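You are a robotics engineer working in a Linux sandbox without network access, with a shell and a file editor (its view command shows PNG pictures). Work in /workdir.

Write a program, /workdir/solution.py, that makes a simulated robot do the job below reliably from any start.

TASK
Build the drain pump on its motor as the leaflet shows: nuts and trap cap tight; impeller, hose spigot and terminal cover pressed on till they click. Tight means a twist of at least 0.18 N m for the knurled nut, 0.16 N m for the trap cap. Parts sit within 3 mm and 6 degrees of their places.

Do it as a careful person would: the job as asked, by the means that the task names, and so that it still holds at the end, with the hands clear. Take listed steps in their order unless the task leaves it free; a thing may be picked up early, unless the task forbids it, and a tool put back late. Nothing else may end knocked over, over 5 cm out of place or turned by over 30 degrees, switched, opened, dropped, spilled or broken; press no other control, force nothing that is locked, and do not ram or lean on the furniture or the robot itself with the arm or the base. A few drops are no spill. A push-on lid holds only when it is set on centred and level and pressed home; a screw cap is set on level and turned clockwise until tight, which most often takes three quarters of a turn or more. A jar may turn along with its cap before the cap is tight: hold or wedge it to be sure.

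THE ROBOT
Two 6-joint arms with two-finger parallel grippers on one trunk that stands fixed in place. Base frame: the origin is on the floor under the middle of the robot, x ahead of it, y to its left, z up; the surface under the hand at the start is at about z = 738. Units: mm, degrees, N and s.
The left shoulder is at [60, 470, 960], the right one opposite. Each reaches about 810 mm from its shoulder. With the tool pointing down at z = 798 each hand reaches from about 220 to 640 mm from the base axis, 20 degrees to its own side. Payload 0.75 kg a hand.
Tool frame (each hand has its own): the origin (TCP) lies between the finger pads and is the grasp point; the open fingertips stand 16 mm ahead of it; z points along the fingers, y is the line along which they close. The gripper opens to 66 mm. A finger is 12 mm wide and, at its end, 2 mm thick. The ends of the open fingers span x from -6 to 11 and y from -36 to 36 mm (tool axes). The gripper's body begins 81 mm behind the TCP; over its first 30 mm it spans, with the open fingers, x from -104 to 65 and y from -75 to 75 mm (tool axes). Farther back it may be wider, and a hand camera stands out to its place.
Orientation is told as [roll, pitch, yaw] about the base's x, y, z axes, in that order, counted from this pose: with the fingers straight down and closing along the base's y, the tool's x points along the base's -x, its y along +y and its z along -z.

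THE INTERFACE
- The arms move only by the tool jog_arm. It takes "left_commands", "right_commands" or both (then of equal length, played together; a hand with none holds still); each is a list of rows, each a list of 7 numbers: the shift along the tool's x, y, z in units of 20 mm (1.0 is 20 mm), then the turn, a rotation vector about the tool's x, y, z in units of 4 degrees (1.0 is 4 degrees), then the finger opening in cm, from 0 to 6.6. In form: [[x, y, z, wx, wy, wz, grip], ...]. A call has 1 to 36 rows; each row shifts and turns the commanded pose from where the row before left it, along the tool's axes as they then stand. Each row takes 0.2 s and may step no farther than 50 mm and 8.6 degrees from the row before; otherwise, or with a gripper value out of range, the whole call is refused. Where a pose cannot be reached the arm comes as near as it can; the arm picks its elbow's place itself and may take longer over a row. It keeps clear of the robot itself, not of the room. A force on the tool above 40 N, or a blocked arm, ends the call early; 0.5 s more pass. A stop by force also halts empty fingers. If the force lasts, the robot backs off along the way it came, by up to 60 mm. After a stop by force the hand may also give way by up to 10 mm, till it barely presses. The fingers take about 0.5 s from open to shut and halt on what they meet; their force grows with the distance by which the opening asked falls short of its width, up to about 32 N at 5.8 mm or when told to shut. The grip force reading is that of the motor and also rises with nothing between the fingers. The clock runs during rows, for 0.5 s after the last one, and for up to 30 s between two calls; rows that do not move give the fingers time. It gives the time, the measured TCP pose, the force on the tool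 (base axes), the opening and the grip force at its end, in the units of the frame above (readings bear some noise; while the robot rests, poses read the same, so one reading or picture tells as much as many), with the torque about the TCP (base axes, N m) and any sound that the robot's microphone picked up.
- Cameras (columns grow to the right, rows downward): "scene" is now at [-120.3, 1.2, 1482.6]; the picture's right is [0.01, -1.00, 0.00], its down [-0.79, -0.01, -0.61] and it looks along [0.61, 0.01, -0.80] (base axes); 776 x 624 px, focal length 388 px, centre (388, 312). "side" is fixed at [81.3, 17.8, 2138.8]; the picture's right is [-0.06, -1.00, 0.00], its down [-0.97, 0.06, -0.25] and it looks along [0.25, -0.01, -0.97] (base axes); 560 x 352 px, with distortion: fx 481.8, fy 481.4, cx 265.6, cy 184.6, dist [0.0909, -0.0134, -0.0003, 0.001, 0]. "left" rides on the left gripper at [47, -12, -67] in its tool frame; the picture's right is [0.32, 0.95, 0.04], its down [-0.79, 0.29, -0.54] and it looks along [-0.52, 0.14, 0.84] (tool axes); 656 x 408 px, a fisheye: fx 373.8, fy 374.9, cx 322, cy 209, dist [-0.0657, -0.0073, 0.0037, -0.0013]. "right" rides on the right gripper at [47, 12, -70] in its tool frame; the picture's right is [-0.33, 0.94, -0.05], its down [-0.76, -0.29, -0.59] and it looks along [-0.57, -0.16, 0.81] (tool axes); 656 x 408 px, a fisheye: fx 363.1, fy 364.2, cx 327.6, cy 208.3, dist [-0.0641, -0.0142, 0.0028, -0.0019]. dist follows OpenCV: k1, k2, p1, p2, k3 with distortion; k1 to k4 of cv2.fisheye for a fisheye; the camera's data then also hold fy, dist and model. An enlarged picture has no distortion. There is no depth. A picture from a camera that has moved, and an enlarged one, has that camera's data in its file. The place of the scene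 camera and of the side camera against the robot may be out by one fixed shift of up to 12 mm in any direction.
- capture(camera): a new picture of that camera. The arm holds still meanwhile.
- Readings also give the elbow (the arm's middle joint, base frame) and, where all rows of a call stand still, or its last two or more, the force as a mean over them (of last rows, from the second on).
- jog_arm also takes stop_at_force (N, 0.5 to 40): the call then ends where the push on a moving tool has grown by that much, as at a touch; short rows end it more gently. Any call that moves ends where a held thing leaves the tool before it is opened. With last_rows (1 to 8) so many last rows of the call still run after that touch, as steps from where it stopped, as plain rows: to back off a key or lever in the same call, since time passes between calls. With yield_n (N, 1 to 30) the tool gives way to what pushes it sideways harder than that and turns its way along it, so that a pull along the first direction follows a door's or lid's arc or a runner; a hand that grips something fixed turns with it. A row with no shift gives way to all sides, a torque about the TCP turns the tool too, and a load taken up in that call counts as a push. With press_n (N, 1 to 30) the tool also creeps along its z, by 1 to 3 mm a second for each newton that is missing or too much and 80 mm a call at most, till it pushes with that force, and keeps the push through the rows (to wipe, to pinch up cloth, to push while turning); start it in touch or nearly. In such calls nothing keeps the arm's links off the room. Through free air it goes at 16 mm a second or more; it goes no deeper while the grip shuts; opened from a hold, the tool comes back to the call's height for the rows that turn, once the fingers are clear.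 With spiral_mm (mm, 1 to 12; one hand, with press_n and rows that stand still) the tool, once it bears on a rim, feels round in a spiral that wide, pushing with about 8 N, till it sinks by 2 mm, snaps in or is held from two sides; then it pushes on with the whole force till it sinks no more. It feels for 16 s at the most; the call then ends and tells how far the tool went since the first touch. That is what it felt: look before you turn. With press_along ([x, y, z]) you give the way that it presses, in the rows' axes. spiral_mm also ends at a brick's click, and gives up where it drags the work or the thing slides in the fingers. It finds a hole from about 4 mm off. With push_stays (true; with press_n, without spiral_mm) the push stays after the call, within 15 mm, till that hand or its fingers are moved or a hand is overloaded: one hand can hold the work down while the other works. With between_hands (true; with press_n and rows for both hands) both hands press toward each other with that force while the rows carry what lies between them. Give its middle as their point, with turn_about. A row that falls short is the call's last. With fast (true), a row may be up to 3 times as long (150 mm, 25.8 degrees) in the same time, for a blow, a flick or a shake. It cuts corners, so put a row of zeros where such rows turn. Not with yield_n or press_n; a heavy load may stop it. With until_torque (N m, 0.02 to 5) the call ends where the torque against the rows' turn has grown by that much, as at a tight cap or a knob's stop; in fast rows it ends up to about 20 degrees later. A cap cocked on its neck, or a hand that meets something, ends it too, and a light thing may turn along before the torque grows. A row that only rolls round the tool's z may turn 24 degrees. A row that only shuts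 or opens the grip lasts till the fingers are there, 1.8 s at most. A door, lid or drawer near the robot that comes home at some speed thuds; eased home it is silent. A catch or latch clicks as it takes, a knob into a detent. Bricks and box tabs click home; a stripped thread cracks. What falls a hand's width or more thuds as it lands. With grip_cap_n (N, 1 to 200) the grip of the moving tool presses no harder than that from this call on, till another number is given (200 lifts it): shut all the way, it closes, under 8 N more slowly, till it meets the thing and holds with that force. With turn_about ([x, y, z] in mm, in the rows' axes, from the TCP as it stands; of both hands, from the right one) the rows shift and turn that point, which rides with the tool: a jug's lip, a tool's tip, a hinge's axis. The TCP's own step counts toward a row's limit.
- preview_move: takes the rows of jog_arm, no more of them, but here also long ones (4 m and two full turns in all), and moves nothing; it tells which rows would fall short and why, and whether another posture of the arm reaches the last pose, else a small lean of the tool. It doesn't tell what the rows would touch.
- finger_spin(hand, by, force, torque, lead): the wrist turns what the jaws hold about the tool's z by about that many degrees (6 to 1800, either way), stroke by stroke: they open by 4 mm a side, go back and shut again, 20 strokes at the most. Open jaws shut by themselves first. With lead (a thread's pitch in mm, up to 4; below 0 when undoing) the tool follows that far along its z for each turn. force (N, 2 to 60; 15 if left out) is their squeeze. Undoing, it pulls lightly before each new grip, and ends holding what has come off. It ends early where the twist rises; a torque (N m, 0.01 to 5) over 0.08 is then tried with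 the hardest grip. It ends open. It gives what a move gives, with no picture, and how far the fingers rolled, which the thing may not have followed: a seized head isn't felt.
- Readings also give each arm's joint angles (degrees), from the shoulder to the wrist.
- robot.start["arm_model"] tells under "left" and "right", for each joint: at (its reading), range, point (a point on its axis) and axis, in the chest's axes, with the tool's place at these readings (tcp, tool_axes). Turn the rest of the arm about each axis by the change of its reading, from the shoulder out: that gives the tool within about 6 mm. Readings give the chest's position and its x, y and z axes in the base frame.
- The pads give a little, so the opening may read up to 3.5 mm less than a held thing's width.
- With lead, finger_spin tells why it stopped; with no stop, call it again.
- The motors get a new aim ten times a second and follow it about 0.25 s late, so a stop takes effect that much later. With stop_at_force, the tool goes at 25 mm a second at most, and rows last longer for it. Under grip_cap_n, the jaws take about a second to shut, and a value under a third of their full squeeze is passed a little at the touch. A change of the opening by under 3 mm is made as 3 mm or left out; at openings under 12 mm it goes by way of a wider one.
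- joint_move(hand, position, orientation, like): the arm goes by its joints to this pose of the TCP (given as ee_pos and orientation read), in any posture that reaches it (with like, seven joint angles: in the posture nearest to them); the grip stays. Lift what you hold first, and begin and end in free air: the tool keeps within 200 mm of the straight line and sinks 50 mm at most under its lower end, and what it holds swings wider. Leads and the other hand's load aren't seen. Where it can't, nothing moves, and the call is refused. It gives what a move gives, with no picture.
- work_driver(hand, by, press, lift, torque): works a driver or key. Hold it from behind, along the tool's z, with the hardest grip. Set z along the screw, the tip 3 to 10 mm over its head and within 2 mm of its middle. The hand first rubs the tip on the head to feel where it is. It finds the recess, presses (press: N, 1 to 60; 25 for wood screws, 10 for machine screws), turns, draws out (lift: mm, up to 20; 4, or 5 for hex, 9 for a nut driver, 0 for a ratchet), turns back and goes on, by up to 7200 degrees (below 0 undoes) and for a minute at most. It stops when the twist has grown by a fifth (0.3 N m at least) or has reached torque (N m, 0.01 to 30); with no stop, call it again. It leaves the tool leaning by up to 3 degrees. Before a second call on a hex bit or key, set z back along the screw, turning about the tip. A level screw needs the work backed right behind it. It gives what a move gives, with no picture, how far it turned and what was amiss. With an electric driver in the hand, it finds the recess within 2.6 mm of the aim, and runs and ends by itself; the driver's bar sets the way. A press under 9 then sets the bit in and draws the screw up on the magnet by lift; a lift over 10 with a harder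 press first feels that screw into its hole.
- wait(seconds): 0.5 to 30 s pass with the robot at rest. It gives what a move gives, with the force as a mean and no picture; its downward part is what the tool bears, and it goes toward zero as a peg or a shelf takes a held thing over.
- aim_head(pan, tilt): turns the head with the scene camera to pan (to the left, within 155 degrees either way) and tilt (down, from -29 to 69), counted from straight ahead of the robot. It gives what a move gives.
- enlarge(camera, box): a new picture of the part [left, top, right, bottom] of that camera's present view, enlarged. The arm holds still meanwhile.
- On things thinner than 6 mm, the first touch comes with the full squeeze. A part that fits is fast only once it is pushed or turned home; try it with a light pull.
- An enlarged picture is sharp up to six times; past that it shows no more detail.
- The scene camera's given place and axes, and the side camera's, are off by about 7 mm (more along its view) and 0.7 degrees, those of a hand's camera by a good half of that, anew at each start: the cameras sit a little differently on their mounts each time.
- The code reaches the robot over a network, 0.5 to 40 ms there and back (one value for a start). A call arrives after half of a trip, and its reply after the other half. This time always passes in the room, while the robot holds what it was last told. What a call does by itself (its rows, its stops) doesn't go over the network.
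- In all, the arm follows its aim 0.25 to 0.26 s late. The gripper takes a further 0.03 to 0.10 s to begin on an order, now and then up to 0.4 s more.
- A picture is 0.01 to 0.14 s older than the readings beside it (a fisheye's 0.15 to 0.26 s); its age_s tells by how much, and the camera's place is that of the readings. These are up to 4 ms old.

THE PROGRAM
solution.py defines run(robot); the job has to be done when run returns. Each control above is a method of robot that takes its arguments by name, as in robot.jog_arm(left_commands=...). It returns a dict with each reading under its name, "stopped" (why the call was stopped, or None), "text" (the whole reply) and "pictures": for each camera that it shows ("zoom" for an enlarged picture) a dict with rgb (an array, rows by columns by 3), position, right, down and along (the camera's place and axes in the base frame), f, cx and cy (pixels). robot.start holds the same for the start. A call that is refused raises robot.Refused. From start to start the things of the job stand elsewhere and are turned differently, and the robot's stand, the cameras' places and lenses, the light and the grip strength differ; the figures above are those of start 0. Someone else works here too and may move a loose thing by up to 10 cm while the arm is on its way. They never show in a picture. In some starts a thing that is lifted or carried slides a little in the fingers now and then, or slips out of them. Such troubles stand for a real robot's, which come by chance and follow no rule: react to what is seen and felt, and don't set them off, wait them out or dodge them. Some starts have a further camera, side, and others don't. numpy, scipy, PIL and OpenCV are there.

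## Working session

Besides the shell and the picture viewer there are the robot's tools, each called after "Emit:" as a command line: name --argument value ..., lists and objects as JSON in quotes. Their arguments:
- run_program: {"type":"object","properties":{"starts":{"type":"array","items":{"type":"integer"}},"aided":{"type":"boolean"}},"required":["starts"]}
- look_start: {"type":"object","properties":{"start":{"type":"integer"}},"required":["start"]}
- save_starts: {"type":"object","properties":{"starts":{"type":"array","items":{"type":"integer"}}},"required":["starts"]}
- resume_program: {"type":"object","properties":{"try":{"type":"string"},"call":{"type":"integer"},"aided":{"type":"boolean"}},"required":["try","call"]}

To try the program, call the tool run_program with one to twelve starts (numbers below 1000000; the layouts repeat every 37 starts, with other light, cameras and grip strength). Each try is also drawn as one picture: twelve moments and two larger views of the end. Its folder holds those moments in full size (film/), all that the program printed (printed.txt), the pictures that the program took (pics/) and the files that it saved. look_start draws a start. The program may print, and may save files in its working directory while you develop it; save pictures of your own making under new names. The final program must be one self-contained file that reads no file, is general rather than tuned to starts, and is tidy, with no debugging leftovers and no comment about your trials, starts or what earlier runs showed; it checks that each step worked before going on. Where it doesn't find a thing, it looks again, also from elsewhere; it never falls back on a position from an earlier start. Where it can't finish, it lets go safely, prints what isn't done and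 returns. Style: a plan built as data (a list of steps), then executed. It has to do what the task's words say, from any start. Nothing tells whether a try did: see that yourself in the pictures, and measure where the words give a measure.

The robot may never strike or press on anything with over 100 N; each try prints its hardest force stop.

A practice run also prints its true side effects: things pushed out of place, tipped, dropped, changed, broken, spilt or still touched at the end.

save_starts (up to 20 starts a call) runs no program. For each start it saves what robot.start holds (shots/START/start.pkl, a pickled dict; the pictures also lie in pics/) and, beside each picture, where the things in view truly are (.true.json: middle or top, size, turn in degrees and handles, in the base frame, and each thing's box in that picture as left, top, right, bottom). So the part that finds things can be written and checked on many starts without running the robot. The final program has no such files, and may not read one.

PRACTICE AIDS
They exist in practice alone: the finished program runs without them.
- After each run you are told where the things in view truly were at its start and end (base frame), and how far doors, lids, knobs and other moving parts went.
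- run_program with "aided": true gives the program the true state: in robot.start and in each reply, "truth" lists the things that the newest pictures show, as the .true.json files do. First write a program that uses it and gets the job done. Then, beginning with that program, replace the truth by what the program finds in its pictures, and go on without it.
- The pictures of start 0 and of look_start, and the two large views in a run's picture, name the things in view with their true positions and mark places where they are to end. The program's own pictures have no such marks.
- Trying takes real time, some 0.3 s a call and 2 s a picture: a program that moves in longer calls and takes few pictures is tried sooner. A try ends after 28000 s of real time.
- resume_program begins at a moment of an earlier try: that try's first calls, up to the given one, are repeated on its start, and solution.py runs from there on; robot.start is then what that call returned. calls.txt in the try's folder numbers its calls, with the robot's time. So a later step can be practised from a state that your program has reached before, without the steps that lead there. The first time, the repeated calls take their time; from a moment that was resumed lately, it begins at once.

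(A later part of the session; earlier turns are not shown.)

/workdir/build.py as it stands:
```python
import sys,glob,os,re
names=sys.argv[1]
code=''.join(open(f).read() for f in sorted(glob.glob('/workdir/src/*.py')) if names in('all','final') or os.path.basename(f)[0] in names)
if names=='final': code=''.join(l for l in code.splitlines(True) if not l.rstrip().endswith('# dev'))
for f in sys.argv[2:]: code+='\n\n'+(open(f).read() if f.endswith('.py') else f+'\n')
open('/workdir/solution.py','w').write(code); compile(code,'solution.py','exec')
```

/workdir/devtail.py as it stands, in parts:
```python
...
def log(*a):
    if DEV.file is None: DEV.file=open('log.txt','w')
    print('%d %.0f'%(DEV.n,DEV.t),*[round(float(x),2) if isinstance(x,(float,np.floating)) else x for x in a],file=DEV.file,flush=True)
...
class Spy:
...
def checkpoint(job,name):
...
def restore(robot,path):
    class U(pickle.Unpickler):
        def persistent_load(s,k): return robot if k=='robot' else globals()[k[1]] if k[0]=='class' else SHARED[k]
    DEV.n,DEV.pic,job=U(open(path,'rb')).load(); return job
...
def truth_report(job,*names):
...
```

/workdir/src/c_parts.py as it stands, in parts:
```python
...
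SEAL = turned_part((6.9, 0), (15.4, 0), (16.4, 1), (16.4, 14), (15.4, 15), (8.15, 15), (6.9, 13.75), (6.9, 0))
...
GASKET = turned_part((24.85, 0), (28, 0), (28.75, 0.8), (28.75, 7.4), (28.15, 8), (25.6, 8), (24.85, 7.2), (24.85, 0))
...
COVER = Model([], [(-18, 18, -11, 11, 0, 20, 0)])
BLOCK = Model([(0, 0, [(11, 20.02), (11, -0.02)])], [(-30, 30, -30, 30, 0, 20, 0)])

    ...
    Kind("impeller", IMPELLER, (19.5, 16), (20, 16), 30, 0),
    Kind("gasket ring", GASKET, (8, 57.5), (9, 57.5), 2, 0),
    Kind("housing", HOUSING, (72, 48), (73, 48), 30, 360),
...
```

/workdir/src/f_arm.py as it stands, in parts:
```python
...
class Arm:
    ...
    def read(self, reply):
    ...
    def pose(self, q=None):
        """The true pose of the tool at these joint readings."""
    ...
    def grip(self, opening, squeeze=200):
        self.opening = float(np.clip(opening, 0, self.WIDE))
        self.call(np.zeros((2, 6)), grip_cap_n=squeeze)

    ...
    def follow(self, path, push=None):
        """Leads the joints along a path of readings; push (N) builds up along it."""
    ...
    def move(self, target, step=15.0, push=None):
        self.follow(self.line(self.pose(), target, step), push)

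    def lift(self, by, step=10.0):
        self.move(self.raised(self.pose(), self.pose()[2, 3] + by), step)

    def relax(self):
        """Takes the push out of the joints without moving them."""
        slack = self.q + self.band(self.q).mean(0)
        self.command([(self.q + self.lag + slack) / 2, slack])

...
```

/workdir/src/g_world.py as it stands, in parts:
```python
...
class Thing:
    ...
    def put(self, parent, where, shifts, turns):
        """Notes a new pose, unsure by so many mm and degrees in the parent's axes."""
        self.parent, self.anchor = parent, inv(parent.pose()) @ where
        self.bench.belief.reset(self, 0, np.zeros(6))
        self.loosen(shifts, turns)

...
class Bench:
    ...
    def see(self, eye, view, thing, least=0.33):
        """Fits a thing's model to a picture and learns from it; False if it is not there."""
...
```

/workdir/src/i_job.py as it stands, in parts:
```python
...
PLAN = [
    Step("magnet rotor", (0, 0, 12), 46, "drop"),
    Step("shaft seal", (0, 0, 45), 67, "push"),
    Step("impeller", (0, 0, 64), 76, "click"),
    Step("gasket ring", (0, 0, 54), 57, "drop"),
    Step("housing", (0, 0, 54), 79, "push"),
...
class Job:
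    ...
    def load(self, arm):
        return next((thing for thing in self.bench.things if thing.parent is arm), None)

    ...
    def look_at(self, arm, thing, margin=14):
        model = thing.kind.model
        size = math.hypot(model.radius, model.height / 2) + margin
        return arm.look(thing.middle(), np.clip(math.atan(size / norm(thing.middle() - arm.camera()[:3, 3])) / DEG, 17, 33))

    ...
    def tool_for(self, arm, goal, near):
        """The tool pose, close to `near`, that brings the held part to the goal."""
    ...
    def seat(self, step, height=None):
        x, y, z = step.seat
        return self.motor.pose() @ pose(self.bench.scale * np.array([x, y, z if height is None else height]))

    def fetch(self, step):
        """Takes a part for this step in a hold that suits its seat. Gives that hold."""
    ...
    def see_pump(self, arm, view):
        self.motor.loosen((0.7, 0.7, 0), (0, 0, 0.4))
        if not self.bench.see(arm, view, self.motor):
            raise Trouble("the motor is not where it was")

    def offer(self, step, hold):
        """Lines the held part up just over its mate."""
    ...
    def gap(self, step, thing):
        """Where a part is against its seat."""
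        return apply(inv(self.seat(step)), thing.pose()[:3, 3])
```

```bash
cd /workdir && cat src/h_plan.py src/i_job.py
```

```text
# ---------------------------------------------------------------- choosing holds and ways

Hold = namedtuple("Hold", "arm lean yaw grip")
YAWS = range(0, 360, 15)
CARRY_LEANS = (0, 15, 28, 40, 52, 70, 90, 110, 128, 140, 160, 180, -40, -90, -140)


class Planner:
    def __init__(self, bench, arms):
        self.bench, self.arms = bench, arms

    def grasp(self, hold):
        """The tool's pose in the frame of the part that it holds."""
        axes = rot(Z * hold.yaw * DEG) @ rot(-Y * hold.lean * DEG) @ FINGERS_DOWN
        return pose(Z * ((hold.grip[0] - 6) * self.bench.scale + 6), axes) @ pose(-PINCH - X * 2.0 * (hold.lean != 0))

    def width(self, kind, hold):
        return self.bench.scale * (36 if kind.model is COVER and hold.yaw % 180 else hold.grip[1])

    def effort(self, arm, tool, opening, obstacles):
        """How awkward this pose is for the arm; infinite where it is out of reach or blocked."""
        wrist = tool[:3, 3] - HAND_LENGTH * tool[:3, 2] - arm.shoulder
        span = max(norm(wrist), norm(wrist + 30 * Z))
        q = inverse(tool, arm.shoulder) if tool[2, 2] < -0.5 and abs(tool[2, 1]) < 0.55 and span < 594 else None
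        if q is None or (q < JOINT_LOW + 8 * DEG).any() or (q > JOINT_HIGH - 8 * DEG).any() or q[4] < 20 * DEG or abs(q[3]) > 110 * DEG:
            return math.inf
        room = min(hand_room(apply(inv(tool), obstacles), opening), apply(tool, HAND_CORNERS)[:, 2].min() - self.bench.top)
        if room < 1.5:
            return math.inf
        return 30 / room + max(0, span - 560) / 25 + (q[5] / 2) ** 4 + 3 * (1 + tool[2, 2]) + 6 * abs(tool[2, 1]) + 0.3 / q[4]

    def holds(self, kind, where, grip, leans, obstacles, yaws=None):
        """All ways of holding a part at this pose, with their efforts."""
        obstacles = obstacles[np.hypot(*(obstacles - where[:3, 3])[:, :2].T) < 260]
        yaws = yaws or (YAWS[::6] if kind.model is COVER else YAWS)
        options = {}
        for arm, lean, yaw in itertools.product([arm for arm in self.arms if norm((where[:3, 3] - arm.shoulder)[:2]) < 790], leans, yaws):
            hold = Hold(arm, lean, yaw, grip)
            effort = self.effort(arm, where @ self.grasp(hold), min(self.width(kind, hold) + 8, Arm.WIDE), obstacles)
            if effort < math.inf:
                options[hold] = effort
        return options

    @staticmethod
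    def matches(first, second, period=0):
        """(effort, hold, hold) for the best way of going from each first hold to a second one."""
        def key(hold):
            return hold.arm, hold.lean, hold.yaw % period if period else 0

        best = {key(hold): hold for hold in sorted(second, key=second.get, reverse=True)}
        return [(effort + second[best[key(hold)]], hold, best[key(hold)]) for hold, effort in first.items() if key(hold) in best]

    def spots(self, thing, obstacles):
        """Free places on the table, spread over the reach of both arms."""
        grid = np.array(list(itertools.product(range(250, 600, 12), range(-500, 501, 12))), float)
        room = cKDTree(obstacles[:, :2]).query(grid)[0] - max(thing.kind.model.radius, 22) * self.bench.scale
        for other in self.bench.things:
            if other is not thing:
                outline = cv2.convexHull(other.cloud()[:, :2].astype(np.float32))
                near = np.flatnonzero(np.hypot(*(grid - other.middle()[:2]).T) < other.kind.model.radius)
                room[[i for i in near if cv2.pointPolygonTest(outline, tuple(grid[i]), False) > 0]] = 0
        merit = np.minimum(room, 60) - 0.03 * np.hypot(*(grid - thing.middle()[:2]).T)
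        far = [np.hypot(*(grid - arm.shoulder[:2]).T) for arm in self.arms]
        found = {}
        for (own, other), (near, reach) in itertools.product((far, far[::-1]), [(560, 560), (560, 650), (560, 700), (650, 650), (470, 2000)]):
            fits = np.flatnonzero((own < near) & (own > 330) & (other < reach) & (room > 14))
            if len(fits):
                found[fits[merit[fits].argmax()]] = True
        return grid[list(found)]

    def resting(self, thing, spot, axes):
        where = pose((*spot, 0), axes) @ pose(-Z * thing.kind.model.height / 2)
        return shifted(where, Z * (self.bench.top - thing.cloud(where)[:, 2].min()))

    def first_hop(self, thing, remaining, keep_out=None):
        """The first of the fewest moves over the table after which the part stands well.
        remaining(pose) is the effort left from such a pose. Gives the hold, and the pose and hold to set it down."""
        kind, obstacles = thing.kind, self.bench.obstacles(thing)
        picks = self.holds(kind, thing.pose(), kind.waist, CARRY_LEANS, obstacles)
        spots = self.spots(thing, obstacles if keep_out is None else np.vstack([obstacles, keep_out]))
        stops, efforts = [], []
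        for postures in ([np.eye(3)], [rot(Z * yaw * DEG) @ rot(Y * 90 * DEG) for yaw in (45, 135, 225, 315)]):
            for spot, axes in itertools.product(spots, postures):
                where = self.resting(thing, spot, axes)
                stops.append((where, self.holds(kind, where, kind.waist, CARRY_LEANS, obstacles, YAWS if axes[2, 2] > 0.9 else (0, 180))))
                efforts.append(remaining(where))
            for _ in range(3):
                onward = {}
                for (where, holds), rest in zip(stops, efforts):
                    for hold, effort in holds.items():
                        if effort + rest < onward.get(hold, (math.inf,))[0]:
                            onward[hold] = effort + rest, where
                totals = {hold: effort for hold, (effort, _) in onward.items()}
                efforts = [min([rest] + [8 + match[0] for match in self.matches(holds, totals)]) for (_, holds), rest in zip(stops, efforts)]
            ways = self.matches(picks, totals)
            if ways:
                _, pick, place = min(ways, key=lambda way: way[0])
                return pick, onward[place][1], place
        raise Trouble(f"no way to move the {kind.name}")

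    def way(self, arm, target, load=None):
        """Joint readings up, across at a clear height and down to the target."""
        start, obstacles = arm.pose(), self.bench.obstacles(load)
        tree = cKDTree(obstacles)
        carried = apply(inv(start), load.cloud()[::3]) if load else np.array([PINCH])
        for height in self.bench.top + np.arange(70, 400, 30):
            up, over = arm.raised(start, height), arm.raised(target, height)
            rise, first, fall = arm.line(start, up), arm.line(over, over)[0], arm.line(over, target, 25.0)
            count = int(max(norm((over - up)[:3, 3]) / 36, np.abs(first - rise[-1]).max() / (7 * DEG))) + 1
            across = [rise[-1] + (first - rise[-1]) * i / count for i in range(count + 1)]
            if all(hand_room(apply(inv(tool), obstacles), arm.WIDE) > 24 and tree.query(apply(tool, carried), distance_upper_bound=26)[0].min() > 26
                   and apply(tool, carried)[:, 2].min() > self.bench.top + 35 for tool in map(arm.pose, across)):
                break
        return rise + across + fall


# ---------------------------------------------------------------- the job

# seat: where the part's foot ends up in the motor's frame; entry: the foot's height as it meets its mate
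Step = namedtuple("Step", "part seat entry finish torque", defaults=(0,))
PLAN = [
    Step("magnet rotor", (0, 0, 12), 46, "drop"),
    Step("shaft seal", (0, 0, 45), 67, "push"),
    Step("impeller", (0, 0, 64), 76, "click"),
    Step("gasket ring", (0, 0, 54), 57, "drop"),
    Step("housing", (0, 0, 54), 79, "push"),
    *[Step("knurled nut", (*stud, 102), 115, "screw", 0.18) for stud in STUDS],
    Step("check valve", (*OUTLET, 88), 108, "drop"),
    Step("hose spigot", (*OUTLET, 92), 108, "click"),
    Step("coin strainer", (0, 0, 96.4), 130, "drop"),
    Step("trap cap", (0, 0, 118), 130, "screw", 0.16),
    Step("terminal cover", (0, -72.2, 45.7), 52, "click"),
]


class Job:
    def __init__(self, robot):
        self.robot, self.belief = robot, Belief()
        self.bench = Bench(self.belief)
        self.arms = [Arm(robot, self.belief, side) for side in ("left", "right")]
        self.planner, self.parked, self.motor = Planner(self.bench, self.arms), set(), None

    # ---- moving about

    def load(self, arm):
        return next((thing for thing in self.bench.things if thing.parent is arm), None)

    def park(self, arm):
        if arm not in self.parked:
            arm.follow(self.planner.way(arm, pose((280, 500 * arm.sign, 1060), FINGERS_DOWN), self.load(arm)))
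            self.parked.add(arm)

    def travel(self, arm, target):
        for other in self.arms:
            if other is not arm:
                self.park(other)
        self.parked.discard(arm)
        arm.follow(self.planner.way(arm, target, self.load(arm)))

    def look_at(self, arm, thing, margin=14):
        model = thing.kind.model
        size = math.hypot(model.radius, model.height / 2) + margin
        return arm.look(thing.middle(), np.clip(math.atan(size / norm(thing.middle() - arm.camera()[:3, 3])) / DEG, 17, 33))

    def calibrate(self, arm):
        """Learns the arm's errors from pictures of its fingers and of the motor."""
        for yaw, back, height, lean in ((0, 110, 210, 10), (-65, 90, 200, 10), (-140, 40, 210, 20), (0, 160, 190, 28), (65, 90, 230, 15), (140, 40, 210, 20)):
            place = self.motor.pose()[:3, 3]
            out = heading(place - arm.shoulder)
            axes = rot(-toward(out + 90 * DEG) * lean * DEG) @ rot(Z * (out + yaw * DEG)) @ FINGERS_DOWN
            self.travel(arm, arm.raised(pose(place - back * toward(out), axes), place[2] + height))
            if back == 110:
                self.see_fingers(arm)
            self.bench.see(arm, self.look_at(arm, self.motor), self.motor)

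    def see_fingers(self, arm):
        view, fingers = arm.look(apply(arm.pose(), PINCH), 33), finger_edges(arm.width)
        view.free[:] = 1
        fit = view.find(fingers, inv(arm.mount()), spread_about(arm.mount(), 4, 0.3))
        log("fingers", fit.support, untwist(arm.mount() @ fit.pose))  # dev
        if fit.support > 0.6:
            self.belief.update(lambda: inv(arm.mount()), arm.keys[2:], fit, 45)

    # ---- taking and setting down

    def pick(self, thing, hold):
        arm, kind, grasp = hold.arm, thing.kind, self.planner.grasp(hold)
        width = self.planner.width(kind, hold)
        log("pick", kind.name, arm.side, hold[1:])  # dev
        above = Z * max(28.0, thing.cloud()[:, 2].max() + 14 - apply(thing.pose() @ grasp, 16 * Z)[2])
        self.travel(arm, arm.raised(shifted(thing.pose() @ grasp, above + 8 * Z), 0))
        arm.grip(width + 30)
        if not self.bench.see(arm, self.look_at(arm, thing), thing):
            raise Trouble(f"the {kind.name} is not where it was")
        target = thing.pose() @ grasp
        near = apply(inv(target), self.bench.obstacles(thing))
        arm.opening = next((min(width + gap, arm.WIDE) for gap in (18, 12) if hand_room(near, width + gap) > 4), min(width + 8, arm.WIDE))
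        arm.settle(shifted(target, above - 8 * Z), 1.0)
        arm.move(target, 6.0)
        log("  at", untwist(inv(target) @ arm.pose())[:3])  # dev
        arm.grip(width - 2.5 if kind.model is GASKET else 0, kind.squeeze)
        log("  width", arm.width, width, arm.reply[arm.side + "_finger_force"])  # dev
        if abs(arm.width - width + 1) > 5:
            arm.grip(width + 16)
            arm.lift(40)
            raise Trouble(f"the fingers did not close on the {kind.name}")
        held = inv(arm.pose()) @ thing.pose()
        held[1, 3] -= apply(held, apply(grasp, PINCH))[1]
        thing.put(arm, arm.pose() @ held, (1.2, 0.5, 1.2), (1.5, 3, 1.5))
        arm.lift(25)

    def check_load(self, arm, view=None):
        thing = self.load(arm)
        thing.loosen((0.8, 0.2, 0.8), (0.5, 2, 0.5))
        if not self.bench.see(arm, view or self.look_at(arm, thing, 8), thing):
            raise Trouble(f"the {thing.kind.name} is not in the hand as it was")
        log("  held", (inv(arm.pose()) @ thing.pose())[:3, 3], (inv(arm.pose()) @ thing.pose())[:3, 2] / DEG)  # dev

    def tool_for(self, arm, goal, near):
        """The tool pose, close to `near`, that brings the held part to the goal."""
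        thing = self.load(arm)
        held = inv(arm.pose()) @ thing.pose()
        r = (inv(goal) @ near @ held)[:3, :3]
        spin = math.atan2(r[1, 0] - r[0, 1], r[0, 0] + r[1, 1])
        if thing.kind.period:
            spin -= wrap(spin, thing.kind.period * DEG)
        return goal @ upright((0, 0, 0), spin) @ inv(held)

    def hop(self, thing, remaining, keep_out=None):
        """Moves a part to a better place on the table."""
        pick, goal, place = self.planner.first_hop(thing, remaining, keep_out)
        log("hop", thing.kind.name, thing.middle(), goal[:3, 3], goal[:3, 2], place[1:])  # dev
        arm, near = pick.arm, goal @ self.planner.grasp(place)
        goal = goal @ upright((0, 0, 0), (place.yaw - pick.yaw) * DEG)
        self.pick(thing, pick)
        self.travel(arm, shifted(near, 22 * Z))
        self.check_load(arm)
        target = self.tool_for(arm, goal, near)
        arm.settle(shifted(target, 7 * Z), 1.5)
        arm.move(shifted(target, -1.5 * Z), 2.5)
        where = thing.pose()
        where = turned(where, turn_between(where[:3, 2], goal[:3, 2]), thing.middle())
        arm.relax()
        arm.grip(arm.width + 16)
        self.bench.rest(thing, shifted(where, Z * (goal[2, 3] - where[2, 3])), 2.5, 4)
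        arm.lift(thing.cloud()[:, 2].max() - arm.pose()[2, 3] + 30)

    def seat_holds(self, step, motor_pose=None):
        kind = KINDS[step.part]
        seat = self.seat(step)
        obstacles = self.bench.obstacles(*[thing for thing in self.bench.things if thing.parent is self.bench and thing is not self.motor])
        obstacles = obstacles[(np.hypot(*(obstacles - seat[:3, 3])[:, :2].T) > 34) & (obstacles[:, 2] > seat[2, 3] + kind.pinch[0])]
        return self.planner.holds(kind, seat, kind.pinch, (0, 12, 20, -12, -20) if kind.model is COVER else (0,), obstacles)

    def seat(self, step, height=None):
        x, y, z = step.seat
        return self.motor.pose() @ pose(self.bench.scale * np.array([x, y, z if height is None else height]))

    def fetch(self, step):
        """Takes a part for this step in a hold that suits its seat. Gives that hold."""
        kind, goals = KINDS[step.part], self.seat_holds(step)
        if not goals:
            raise Trouble(f"the seat of the {kind.name} is out of reach")

        def ways(thing, where, free=False):
            picks = self.planner.holds(kind, where, kind.pinch, {hold.lean for hold in goals}, self.bench.obstacles(thing), YAWS if free else None)
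            return self.planner.matches(picks, goals, 0 if free else kind.period)

        for _ in range(6):
            loose = [thing for thing in self.bench.things if thing.kind is kind and thing.parent is self.bench]
            if not loose:
                raise Trouble(f"no {kind.name} in sight")
            direct = [(*way, thing) for thing in loose for way in ways(thing, thing.pose())]
            if direct:
                _, pick, place, thing = min(direct, key=lambda way: way[0])
                self.pick(thing, pick)
                return place
            thing = min(loose, key=lambda thing: min(norm(thing.middle() - hold.arm.shoulder) for hold in goals))
            self.hop(thing, lambda where: min([math.inf] + [way[0] for way in ways(thing, where, True)]))
        raise Trouble(f"the {kind.name} could not be brought within reach")

    # ---- fitting

    def see_pump(self, arm, view):
        self.motor.loosen((0.7, 0.7, 0), (0, 0, 0.4))
        if not self.bench.see(arm, view, self.motor):
            raise Trouble("the motor is not where it was")

    def offer(self, step, hold):
        """Lines the held part up just over its mate."""
        arm, scale = hold.arm, self.bench.scale
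        near = self.seat(step) @ self.planner.grasp(hold)
        clear = step.entry + {"magnet rotor": 20, "shaft seal": 20, "gasket ring": 40}.get(step.part, 16)
        self.travel(arm, arm.raised(shifted(near, Z * ((clear - step.seat[2]) * scale + 6)), 0))
        for height, within in ((clear, 1.0), (step.entry + 4, 0.5)):
            view = arm.look(self.seat(step, step.entry)[:3, 3], 33)
            self.check_load(arm, view)
            self.see_pump(arm, view)
            foot = (inv(arm.pose()) @ self.load(arm).pose())[:3, 3]
            if height < clear:
                arm.move(self.tool_for(arm, self.seat(step, height), near), 5.0)
            arm.settle(self.tool_for(arm, self.seat(step, height), near), within, foot)

    def gap(self, step, thing):
        """Where a part is against its seat."""
        return apply(inv(self.seat(step)), thing.pose()[:3, 3])
```

```bash
cd /workdir && cat devtail.py exp3.py dev.py mont.py; ls runs; ls runs/014*; cat runs/014_start17/log.txt | head -120
```

```text
import pickle,time,io,os,sys,types,traceback
np.set_printoptions(precision=2,suppress=True,linewidth=200)
DEV=types.SimpleNamespace(n=0,t=0,pic=0,file=None,truth=None,job=None)
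def log(*a):
    if DEV.file is None: DEV.file=open('log.txt','w')
    print('%d %.0f'%(DEV.n,DEV.t),*[round(float(x),2) if isinstance(x,(float,np.floating)) else x for x in a],file=DEV.file,flush=True)
def show(view,thing,fit,others,seen,before):
    if not hasattr(view,'im'):
        DEV.pic+=1; view.no=DEV.pic; view.im=(255*(view.rgb[:,:,::-1]/255.)**.65).astype(np.uint8).copy()
        cv2.drawContours(view.im,cv2.findContours(1-view.free,cv2.RETR_LIST,cv2.CHAIN_APPROX_SIMPLE)[0],-1,(160,80,0),1)
    for p in view.samples(thing.kind.model,fit.pose,others,9)[0]: cv2.circle(view.im,(int(p[0]*16),int(p[1]*16)),14,(0,255,0) if seen else (0,0,255),-1,cv2.LINE_AA,4)
    os.makedirs('v',exist_ok=True); cv2.imwrite('v/%03d.jpg'%view.no,view.im)
    log('  see',view.no,thing.kind.name,'ok' if seen else 'NO',fit.support,fit.count,(untwist(inv(before)@fit.pose)*[1,1,1,57.3,57.3,57.3]).round(1))
class Spy:
    def __init__(s,r): s.r=r; s.start=r.start; s.Refused=r.Refused
    def __getattr__(s,k):
        def f(**kw):
            o=getattr(s.r,k)(**kw); DEV.n+=1; DEV.t=o.get('t',DEV.t); DEV.truth=o.get('truth') or DEV.truth
            odd={k:v for k,v in o.items() if v and not k.startswith(('left','right','chest','head')) and k not in('t','text','pictures','truth')}
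            if odd: log('   !',k,odd)
            if k=='finger_spin': log('   !',o['text'][:400].split('\nt:')[0])
            return o
        return f
SHARED={**{('kind',k):v for k,v in KINDS.items()},**{('model',k):v.model for k,v in KINDS.items()}}
def checkpoint(job,name):
    class P(pickle.Pickler):
        def persistent_id(s,o):
            if isinstance(o,Spy): return 'robot'
            if isinstance(o,type) and globals().get(o.__name__) is o: return ('class',o.__name__)
            if isinstance(o,(Kind,Model)): return next(k for k,v in SHARED.items() if v is o)
    os.makedirs('cp',exist_ok=True)
    with open('cp/%s.pkl'%name,'wb') as f: P(f).dump((DEV.n,DEV.pic,job))
    log('CHECKPOINT',name,'call',DEV.n)
def restore(robot,path):
    class U(pickle.Unpickler):
        def persistent_load(s,k): return robot if k=='robot' else globals()[k[1]] if k[0]=='class' else SHARED[k]
    DEV.n,DEV.pic,job=U(open(path,'rb')).load(); return job
NAMES={'pump motor':'motor','pump housing':'housing'}
def truth_report(job,*names):
    T=job.robot.capture(camera='scene').get('truth')
    if not T: return
    m=[t for t in T if t['name']=='pump motor']
    if not m: return
    m=m[0]; s=m['size'][1]/185; M=upright([*m['centre'][:2],m['foot_top_z'][0]],m['yaw']*DEG)@pose([0,12.5*s,0])
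    for t in T:
        c=apply(inv(M),t['centre'])/s
        if NAMES.get(t['name'],t['name']) in names and norm(c[:2])<140: log('  TRUTH',t['name'],c.round(1),'foot',((np.array(t.get('foot_top_z',[t.get('top_z')]))-M[2,3])/s).round(1),'tilt',t.get('tilt'),'yaw',t.get('yaw'),'motor',m['centre'],m['yaw'])
def survey_truth(job):
    b=job.bench; T=job.robot.capture(camera='scene')['truth']; m=[t for t in T if t['name']=='pump motor'][0]; s=m['size'][1]/185
    job.belief.reset('bench',[s,m['foot_top_z'][0]],[.004,1.5]); b.things=[]
    for t in T:
        n=NAMES.get(t['name'],t['name'])
        if n not in KINDS: continue
        th=Thing(KINDS[n],b); W=upright([*t['centre'][:2],b.top],t.get('yaw',0)*DEG)
        if n=='motor': W=W@pose([0,12.5*s,0]); job.motor=th
        if n=='housing': W=W@pose([-5.8*s,-12.8*s,0])
        if n=='hose spigot': W=upright([*t['centre'][:2],b.top+16.5*s],SPIG*DEG)@pose([0,0,0],rot(Y*90*DEG))@pose([0,0,-26*s])
        b.rest(th,W,1.5,1 if n=='motor' else 3); b.things.append(th)
SPIG=50
def run(robot):
    robot=Spy(robot); job=Job(robot)
    for a in job.arms: job.park(a)
    survey_truth(job)
    for a in job.arms: job.calibrate(a)
    log(job.belief['bench'])
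    for i,step in enumerate(PLAN[:5]):
        checkpoint(job,i)
        hold=job.fetch(step); arm=hold.arm; th=job.load(arm)
        job.offer(step,hold); checkpoint(job,'o%d'%i)
        log('gap',job.gap(step,th))
        arm.move(job.tool_for(arm,job.seat(step),arm.pose()),2.0); log('gap',job.gap(step,th))
        for F in (3,6)+((12,20,28) if step.finish=='click' else ()):
            arm.follow([arm.q]*2,-Z*F); log('F',F,job.gap(step,th),arm.reply[arm.side+'_wrist_force'])
        arm.relax(); log('relaxed',job.gap(step,th))
        v=job.look_at(arm,th,25); job.check_load(arm,v); log('gap',job.gap(step,th))
        arm.grip(arm.width+8); th.put(job.motor,th.pose(),(.5,.5,2),(2,2,1)); arm.lift(35); arm.grip(66)
        v=job.look_at(arm,th,45); job.see_pump(arm,v); job.bench.see(arm,v,th); log('gap',job.gap(step,th))
        truth_report(job,step.part)
import pickle,cv2,numpy as np,glob
from mont import mont
np.set_printoptions(precision=2,suppress=True,linewidth=170)
def load(s,run='004'):
    D=pickle.load(open(f'runs/{run}_start{s}/data.pkl','rb'))
    for d in D:
        if 'pic' in d: d['pic']['rgb']=cv2.imdecode(d['pic']['rgb'],1)
    return D
def bgr(p,g=1): 
    im=(p['rgb'] if isinstance(p,dict) else p)[:,:,::-1].copy()
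    return (255*(im/255.)**g).astype(np.uint8) if g!=1 else im
def tru(T,n): return [t for t in T if t['name']==n][0]
def pproj(c,P):
    d=np.array(P)-c['position']; return np.stack([c['cx']+c['f']*d@c['right']/(d@c['along']),c['cy']+c['f']*d@c['down']/(d@c['along'])],-1)
import os
def src(*names):
    return '\n'.join(open(f).read() for f in sorted(glob.glob('/workdir/src/*.py')) if not names or os.path.basename(f)[0] in names)
def overlay(view,items,g=0.6,k=1,crop=None,others=()):
    im=bgr(view.rgb,g)
    U=[view.samples(m,T,others,5/k)[0] for m,T in items]
    o=np.zeros(2)
    if crop and len(U[0]):
        lo=np.maximum(U[0].min(0)-crop,0).astype(int); hi=(U[0].max(0)+crop).astype(int); im=im[lo[1]:hi[1],lo[0]:hi[0]]; o=lo
    im=cv2.resize(im,None,fx=k,fy=k,interpolation=cv2.INTER_CUBIC)
    for uv,c in zip(U,[(0,255,0),(255,0,255),(0,255,255),(255,255,0)]*9):
        for p in (uv-o+0.5)*k-0.5: cv2.circle(im,(int(p[0]*16),int(p[1]*16)),12,c,-1,cv2.LINE_AA,4)
    return im
import sys,cv2,numpy as np,glob
def mont(ims,cols,w,out='tmp/g.png',labels=None):
    L=[]
    for i,im in enumerate(ims):
        if isinstance(im,str):
            lab=im.split('/')[-1]; im=cv2.imread(im)
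        else: lab=labels[i] if labels else str(i)
        im=cv2.resize(im,(w,int(round(im.shape[0]*w/im.shape[1]))),interpolation=cv2.INTER_AREA if w<im.shape[1] else cv2.INTER_CUBIC)
        cv2.putText(im,lab,(2,12),0,0.45,(0,0,0),3);cv2.putText(im,lab,(2,12),0,0.45,(0,255,255),1)
        L.append(im)
    h=max(i.shape[0] for i in L)
    L=[np.pad(i,((0,h-i.shape[0]),(0,0),(0,0))) for i in L]
    while len(L)%cols: L.append(np.zeros_like(L[0]))
    cv2.imwrite(out,np.vstack([np.hstack(L[i:i+cols]) for i in range(0,len(L),cols)]))
if __name__=='__main__':
    mont(sys.argv[3:],int(sys.argv[1]),int(sys.argv[2]))
002_start0
003_start0
004_start0
004_start1
004_start2
004_start3
004_start4
004_start5
004_start7
004_start9
005_start2
006_start3
006_start9
007_start3
008_start9
009_start0
009_start3
010_start0
011_start0
012_start0
012_start1
013_start17
013_start2
014_start17
calls.txt
cp
film
film.png
log.txt
pics
printed.txt
solution.py
v
6 11 fingers 0.94 [ 5.68 -2.36 -0.8   0.    0.    0.  ]
8 13   see 1 motor ok 0.74 1368 [-1.7  5.  -0.9 -1.1  2.4 -5.1]
11 17   see 2 motor ok 0.76 1186 [-0.3  0.3  0.2  0.2 -0.1  0.1]
14 22   see 3 motor ok 0.8 1035 [-1.1 -1.3  0.2 -0.1 -0.  -0.1]
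17 28   see 4 motor ok 0.74 1333 [-1.3 -0.3  0.6 -0.   0.2  0.2]
20 32   see 5 motor ok 0.75 1090 [-0.1  0.2  0.   0.   0.  -0.1]
23 37   see 6 motor ok 0.75 1072 [ 0.1 -0.2 -0.   0.1 -0.   0. ]
27 48 fingers 0.88 [ 3.38 -2.17 -2.89  0.01 -0.   -0.01]
29 49   see 7 motor ok 0.67 1068 [-0.9 -1.9 -2.5  0.2  1.3  1.1]
32 53   see 8 motor ok 0.72 800 [-1.2 -0.2 -0.  -0.   0.1  0. ]
35 58   see 9 motor ok 0.71 968 [-1.   0.3 -0.4  0.   0.1  0.1]
38 64   see 10 motor ok 0.65 1145 [-1.   0.7 -0.3  0.   0.1 -0.1]
41 68   see 11 motor ok 0.68 1098 [ 0.6  0.4 -0.2  0.2 -0.2  0.1]
44 73   see 12 motor ok 0.72 976 [-0.   0.4 -0.   0.1 -0.1  0.1]
44 73 [  1.03 748.87]
44 73 CHECKPOINT 0 call 44
44 73 pick magnet rotor left (0, 225, (50, 13))
50 88   see 13 magnet rotor ok 0.66 417 [ 0.8  2.4 -0.1  0.   0.   0.1]
53 93   settle 3 [-0.29 -0.04 -0.28]
54 94   at [ 0.23  0.11 -0.24]
55 96   width 12.1 13.35 19.6
59 103   see 14 magnet rotor ok 0.59 174 [ 0.7  0.4 -0.4  0.  -0.3  0. ]
59 103   held [ 0.65  0.19 59.78] [ -0.46  -0.2  -57.29]
59 103   see 14 motor ok 0.73 1094 [ 0.2 -0.3 -0.2  0.   0.1 -0. ]
61 107   settle 2 [-0.72 -0.25 -0.56]
63 108   see 15 magnet rotor ok 0.59 175 [-0.1  0.1  0.5 -0.2  0.2 -0. ]
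63 108   held [ 0.65  0.13 59.41] [ -0.21  -0.18 -57.3 ]
63 108   see 15 motor ok 0.7 1078 [-0.2  0.3  0.2  0.   0.  -0. ]
73 125   settle 8 [-0.47  1.31 -1.47]
73 125 CHECKPOINT o0 call 73
73 125 gap [ 0.96  0.08 41.62]
74 130 gap [0.17 0.89 4.8 ]
75 131 F 3 [0.66 1.03 4.72] [-3.9, 7.9, 7.6]
76 132 F 6 [0.69 0.83 3.82] [-0.2, 1.8, 13.8]
77 132 relaxed [1.76 0.43 3.75]
79 134   see 16 magnet rotor ok 0.58 154 [-0.  -0.4  0.6 -0.3 -0.1  0. ]
79 134   held [ 0.36  0.31 58.83] [ -0.14  -0.41 -57.29]
79 134 gap [0.8  0.58 4.31]
84 138   see 17 motor ok 0.64 1302 [ 0.3 -0.3 -0.  -0.1 -0.1  0. ]
84 138   see 17 magnet rotor ok 0.57 206 [ 1.  -0.6  1.5 -0.3 -0.5  0. ]
84 138 gap [1.02 1.07 5.57]
85 138   TRUTH magnet rotor [ 0.3  1.3 47.7] foot [16.6 79.8] tilt 0 yaw 128.0 motor [297.0, 35.0, 808.0] 173.0
85 138 CHECKPOINT 1 call 85
85 138 pick shaft seal right (0, 60, (14, 33))
90 150   see 18 shaft seal ok 0.58 645 [-0.8 -0.9  2.2  0.   0.6 -0. ]
94 157   settle 4 [-0.79  1.09 -0.04]
95 159   at [ 1.36 -0.17  1.37]
96 161   width 26.2 33.88 5.7
```

View /workdir/runs/014_start17/film.png

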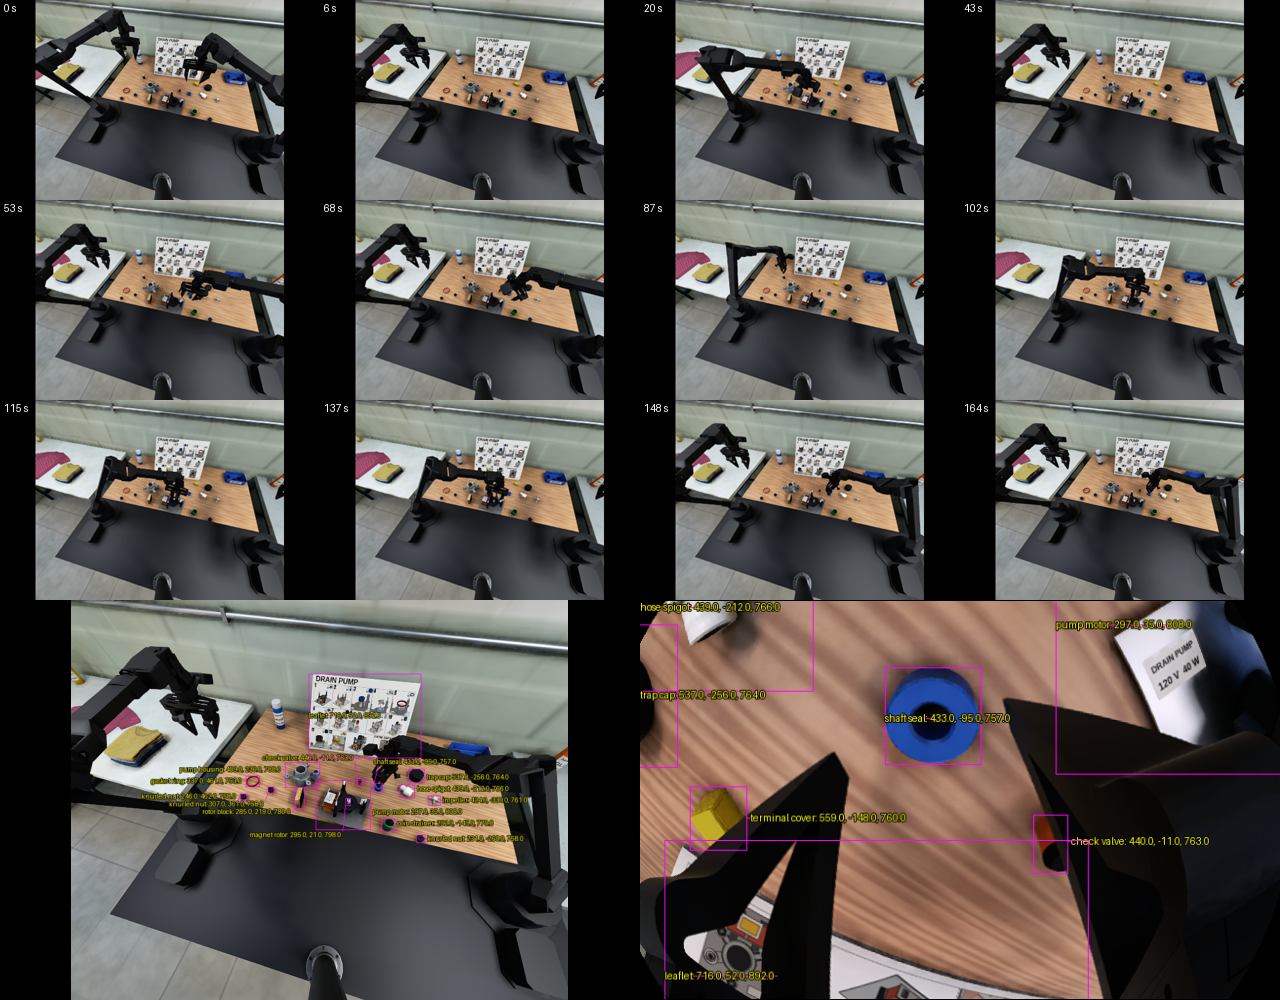

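```bash
cd /workdir && python - <<'E'
import re
def sub(f,a,b):
    s=open(f).read(); assert s.count(a)==1,(f,a,s.count(a)); open(f,'w').write(s.replace(a,b))
sub('src/i_job.py','arm.grip(width - 2.5 if kind.model is GASKET else 0, kind.squeeze)','arm.grip(width - 3 if kind.model in RUBBER else 0, kind.squeeze)')
sub('src/c_parts.py','BLOCK = Model','RUBBER = (SEAL, GASKET)\nBLOCK = Model')
sub('src/c_parts.py','(9, 57.5), 2, 0)','(9, 57.5), 8, 0)')
sub('src/i_job.py','(0, 0, 12), 46, "drop"','(0, 0, 17), 50, "drop"')
sub('src/i_job.py','(0, 0, 45), 67, "push"','(0, 0, 47), 72, "push"')
sub('src/i_job.py','(0, 0, 64), 76, "click"','(0, 0, 70), 81, "click"')
E
cat > ed.py <<'E'
def sub(f,a,b):
    s=open(f).read(); assert s.count(a)==1,(f,a,s.count(a)); open(f,'w').write(s.replace(a,b))
E
cat > exp3.py <<'E'
def trial(job,i):
    step=PLAN[i]
    hold=job.fetch(step); arm=hold.arm; th=job.load(arm)
    job.offer(step,hold); checkpoint(job,'o%d'%i)
    log('gap',job.gap(step,th))
    arm.move(job.tool_for(arm,job.seat(step),arm.pose()),2.0); log('gap',job.gap(step,th))
    for F in (3,)+((6,12,18,24,30) if step.finish=='click' else ()):
        arm.follow([arm.q]*2,-Z*F); log('F',F,job.gap(step,th),arm.reply[arm.side+'_wrist_force'])
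    arm.relax(); log('relaxed',job.gap(step,th))
    arm.grip(arm.width+10); th.put(job.motor,th.pose(),(.5,.5,3),(2,2,1)); arm.lift(35); arm.grip(66)
    v=job.look_at(arm,th,45); job.see_pump(arm,v); job.bench.see(arm,v,th); log('gap',job.gap(step,th))
    truth_report(job,step.part,'magnet rotor')
    checkpoint(job,i+1)
def run(robot):
    robot=Spy(robot); job=restore(robot,CP)
    for i in STEPS: trial(job,i)
E
python build.py all devtail.py exp3.py "CP='/workdir/runs/014_start17/cp/1.pkl'; STEPS=[1,2,3,4]"; sed -n 80,90p runs/014_start17/calls.txt | cut -c1-150; cat shots/17/*.true.json 2>/dev/null | head -c 1200; ls shots/17 shots/17/*
```

```text
80 134.8 s jog_arm
81 136.1 s jog_arm
82 137.4 s jog_arm
83 138.4 s wait
84 138.4 s enlarge
85 138.7 s capture
86 143.7 s jog_arm
87 148.4 s jog_arm
88 149.3 s jog_arm
89 150.3 s wait
90 150.3 s enlarge
shots/17/start.pkl

shots/17:
pics
start.pkl

shots/17/pics:
000_left.json
000_left.png
000_left.true.json
000_right.json
000_right.png
000_right.true.json
000_scene.json
000_scene.png
000_scene.true.json
000_side.json
000_side.png
000_side.true.json
```

Emit:
resume_program --try "014_start17" --call 85 --aided true

```text
start 17: the program crashed; ended at 239 s after 67 calls; force stops 1, the hardest at 42 N; side effects: dp impeller is still touched; picture: runs/015_start17/film.png
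truly, at the start (base frame, mm): pump motor middle [297.0, 35.0, 808.0], turned 173.0 degrees; magnet rotor middle [524.0, 354.0, 782.0], turned 84.0 degrees; shaft seal middle [433.0, -96.0, 757.0]; gasket ring middle [337.0, 461.0, 753.0]; pump housing middle [409.0, 236.0, 788.0], turned -98.0 degrees; check valve middle [440.0, -11.0, 763.0], turned -73.0 degrees; coin strainer middle [252.0, -145.0, 770.0], turned 173.0 degrees; impeller middle [424.0, -330.0, 761.0], turned -103.0 degrees; knurled nut middle [307.0, 361.0, 758.0], turned -4.0 degrees; knurled nut middle [246.0, 462.0, 758.0], turned 44.0 degrees; knurled nut middle [231.0, -268.0, 758.0], turned 77.0 degrees; hose spigot middle [439.0, -212.0, 766.0], turned -125.0 degrees; trap cap middle [537.0, -256.0, 764.0], turned 62.0 degrees; terminal cover middle [559.0, -148.0, 760.0], turned -122.0 degrees; rotor block middle [285.0, 219.0, 780.0], turned 94.0 degrees
truly, at the end (base frame, mm): pump motor middle [297.0, 35.0, 808.0], turned 173.0 degrees; magnet rotor middle [294.0, 22.0, 799.0], turned 129.0 degrees; shaft seal middle [295.0, 20.0, 809.0]; gasket ring middle [337.0, 461.0, 753.0]; pump housing middle [409.0, 236.0, 788.0], turned -98.0 degrees; check valve middle [440.0, -11.0, 763.0], turned -73.0 degrees; coin strainer middle [252.0, -145.0, 770.0], turned 173.0 degrees; impeller middle [294.0, 22.0, 832.0], turned -113.0 degrees; knurled nut middle [307.0, 361.0, 758.0], turned -4.0 degrees; knurled nut middle [246.0, 462.0, 758.0], turned 44.0 degrees; knurled nut middle [231.0, -268.0, 758.0], turned 77.0 degrees; hose spigot middle [439.0, -212.0, 766.0], turned -125.0 degrees; trap cap middle [537.0, -256.0, 764.0], turned 62.0 degrees; terminal cover middle [559.0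, -148.0, 760.0], turned -122.0 degrees; rotor block middle [285.0, 219.0, 780.0], turned 94.0 degrees; leaflet middle [716.0, 52.0, 892.0], turned -87.0 degrees
Traceback (most recent call last):
  File "solution.py", line 1151, in run
    for i in STEPS: trial(job,i)
                    ~~~~~^^^^^^^
  File "solution.py", line 1143, in trial
    arm.follow([arm.q]*2,-Z*F); log('F',F,job.gap(step,th),arm.reply[arm.side+'_wrist_force'])
    ~~~~~~~~~~^^^^^^^^^^^^^^^^
  File "solution.py", line 633, in follow
    self.command(aims)
    ~~~~~~~~~~~~^^^^^^
  File "solution.py", line 619, in command
    raise Trouble(f"the {self.side} arm was stopped: {self.reply['stopped']}")
<run_path>.Trouble: the right arm was stopped: stopped in row 2 (right hand): the force on the tool passed its limit at 42 N (the readings are from after the stop); the commanded pose is now the measured one
```

```bash
cd /workdir && cat runs/015_start17/log.txt; ls runs/015_start17/v; python mont.py 4 400 runs/015_start17/v/*.jpg
```

```text
85 0 pick shaft seal right (0, 60, (14, 33))
90 150   see 18 shaft seal ok 0.59 649 [-0.9 -0.7  2.2  0.   0.6 -0. ]
95 159   settle 5 [ 0.38 -0.57 -2.  ]
96 160   at [-2.34 -0.9  -2.51]
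97 162   width 31.2 33.88 0.1
101 168   see 19 shaft seal ok 0.63 294 [-0.4 -0.1  0.6  0.6  0.5  0. ]
101 168   held [ 2.73  0.27 24.9 ] [ -0.16  -0.72 -57.29]
101 168   see 19 motor ok 0.64 703 [-0.1  1.1 -1.4 -0.1  0.1 -0.1]
106 176   settle 5 [-0.24 -0.77  0.23]
108 177   see 20 shaft seal ok 0.62 300 [-0.1 -0.   0.1  0.   0.2  0. ]
108 177   held [ 2.77  0.3  24.81] [ -0.21  -0.86 -57.29]
108 177   see 20 motor ok 0.62 712 [-0.  -0.2 -0.1 -0.1 -0.   0.1]
112 184   settle 3 [-0.44  0.28 -1.23]
112 184 CHECKPOINT o1 call 112
112 184 gap [ 0.47 -0.22 28.53]
113 188 gap [ 0.84 -0.65  3.47]
114 188 F 3 [ 0.96 -0.54  3.37] [-5.8, -13.2, 8.4]
115 189 relaxed [1.54 0.07 3.57]
120 194   see 21 motor ok 0.61 1330 [ 0.3 -0.3 -0.1 -0.   0.   0. ]
120 194   see 21 shaft seal ok 0.68 297 [ 0.6 -2.7  2.3  0.3 -0.3  0. ]
120 194 gap [-0.03  1.9   5.81]
121 194   TRUTH magnet rotor [ 0.3  1.3 47.7] foot [16.6 79.8] tilt 0 yaw 128.0 motor [297.0, 35.0, 808.0] 173.0
121 194   TRUTH shaft seal [-0.8  2.1 57.4] foot [65.2] tilt None yaw None motor [297.0, 35.0, 808.0] 173.0
121 194 CHECKPOINT 2 call 121
121 194 pick impeller right (0, 165, (19.5, 16))
125 200   see 22 impeller ok 0.64 577 [ 1.2 -0.2 -1.7 -0.3  0.   0. ]
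128 206   settle 3 [-0.81 -1.01 -0.05]
129 207   at [1.52 0.68 0.61]
130 208   width 15.0 16.42 33.3
134 214   see 23 impeller ok 0.65 174 [ 0.2 -0.1  0.3  0.4 -0.4 -0.4]
134 214   held [-1.36  0.14 28.6 ] [ -0.23   0.3  -57.29]
134 214   see 23 motor ok 0.65 765 [ 0.   0.1 -0.1  0.   0.  -0.1]
138 221   settle 4 [-0.59 -0.92  0.75]
140 222   see 24 impeller ok 0.63 174 [-0.   0.   0.   0.1 -0.  -0. ]
140 222   held [-1.38  0.12 28.6 ] [ -0.22   0.37 -57.29]
140 222   see 24 motor ok 0.65 772 [ 0.2  0.1 -0.   0.   0.  -0. ]
146 232   settle 5 [-0.12 -0.36  0.72]
146 232 CHECKPOINT o2 call 146
146 232 gap [ 0.07  0.37 16.11]
147 234 gap [ 0.51 -1.17  2.55]
148 235 F 3 [ 0.44 -1.11  2.24] [5.4, 12.2, 15.4]
149 236    ! jog_arm {'heard': 'snap'}
149 236 F 6 [ 0.55 -0.31  1.23] [6.3, 12.4, 20.1]
150 237 F 12 [0.9  0.93 0.11] [-1.7, -7.3, 21.7]
151 238 F 18 [0.69 1.   0.  ] [5.0, 2.7, 37.1]
152 239    ! jog_arm {'stopped': 'stopped in row 2 (right hand): the force on the tool passed its limit at 42 N (the readings are from after the stop); the commanded pose is now the measured one', 'stops so far': '1, the hardest at 42 N', 'stopped in row 2 (right hand)': 'the force on the tool passed its limit at 42 N (the readings are from after the stop); the commanded pose is now the measured one'}
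018.jpg
019.jpg
020.jpg
021.jpg
022.jpg
023.jpg
024.jpg
```

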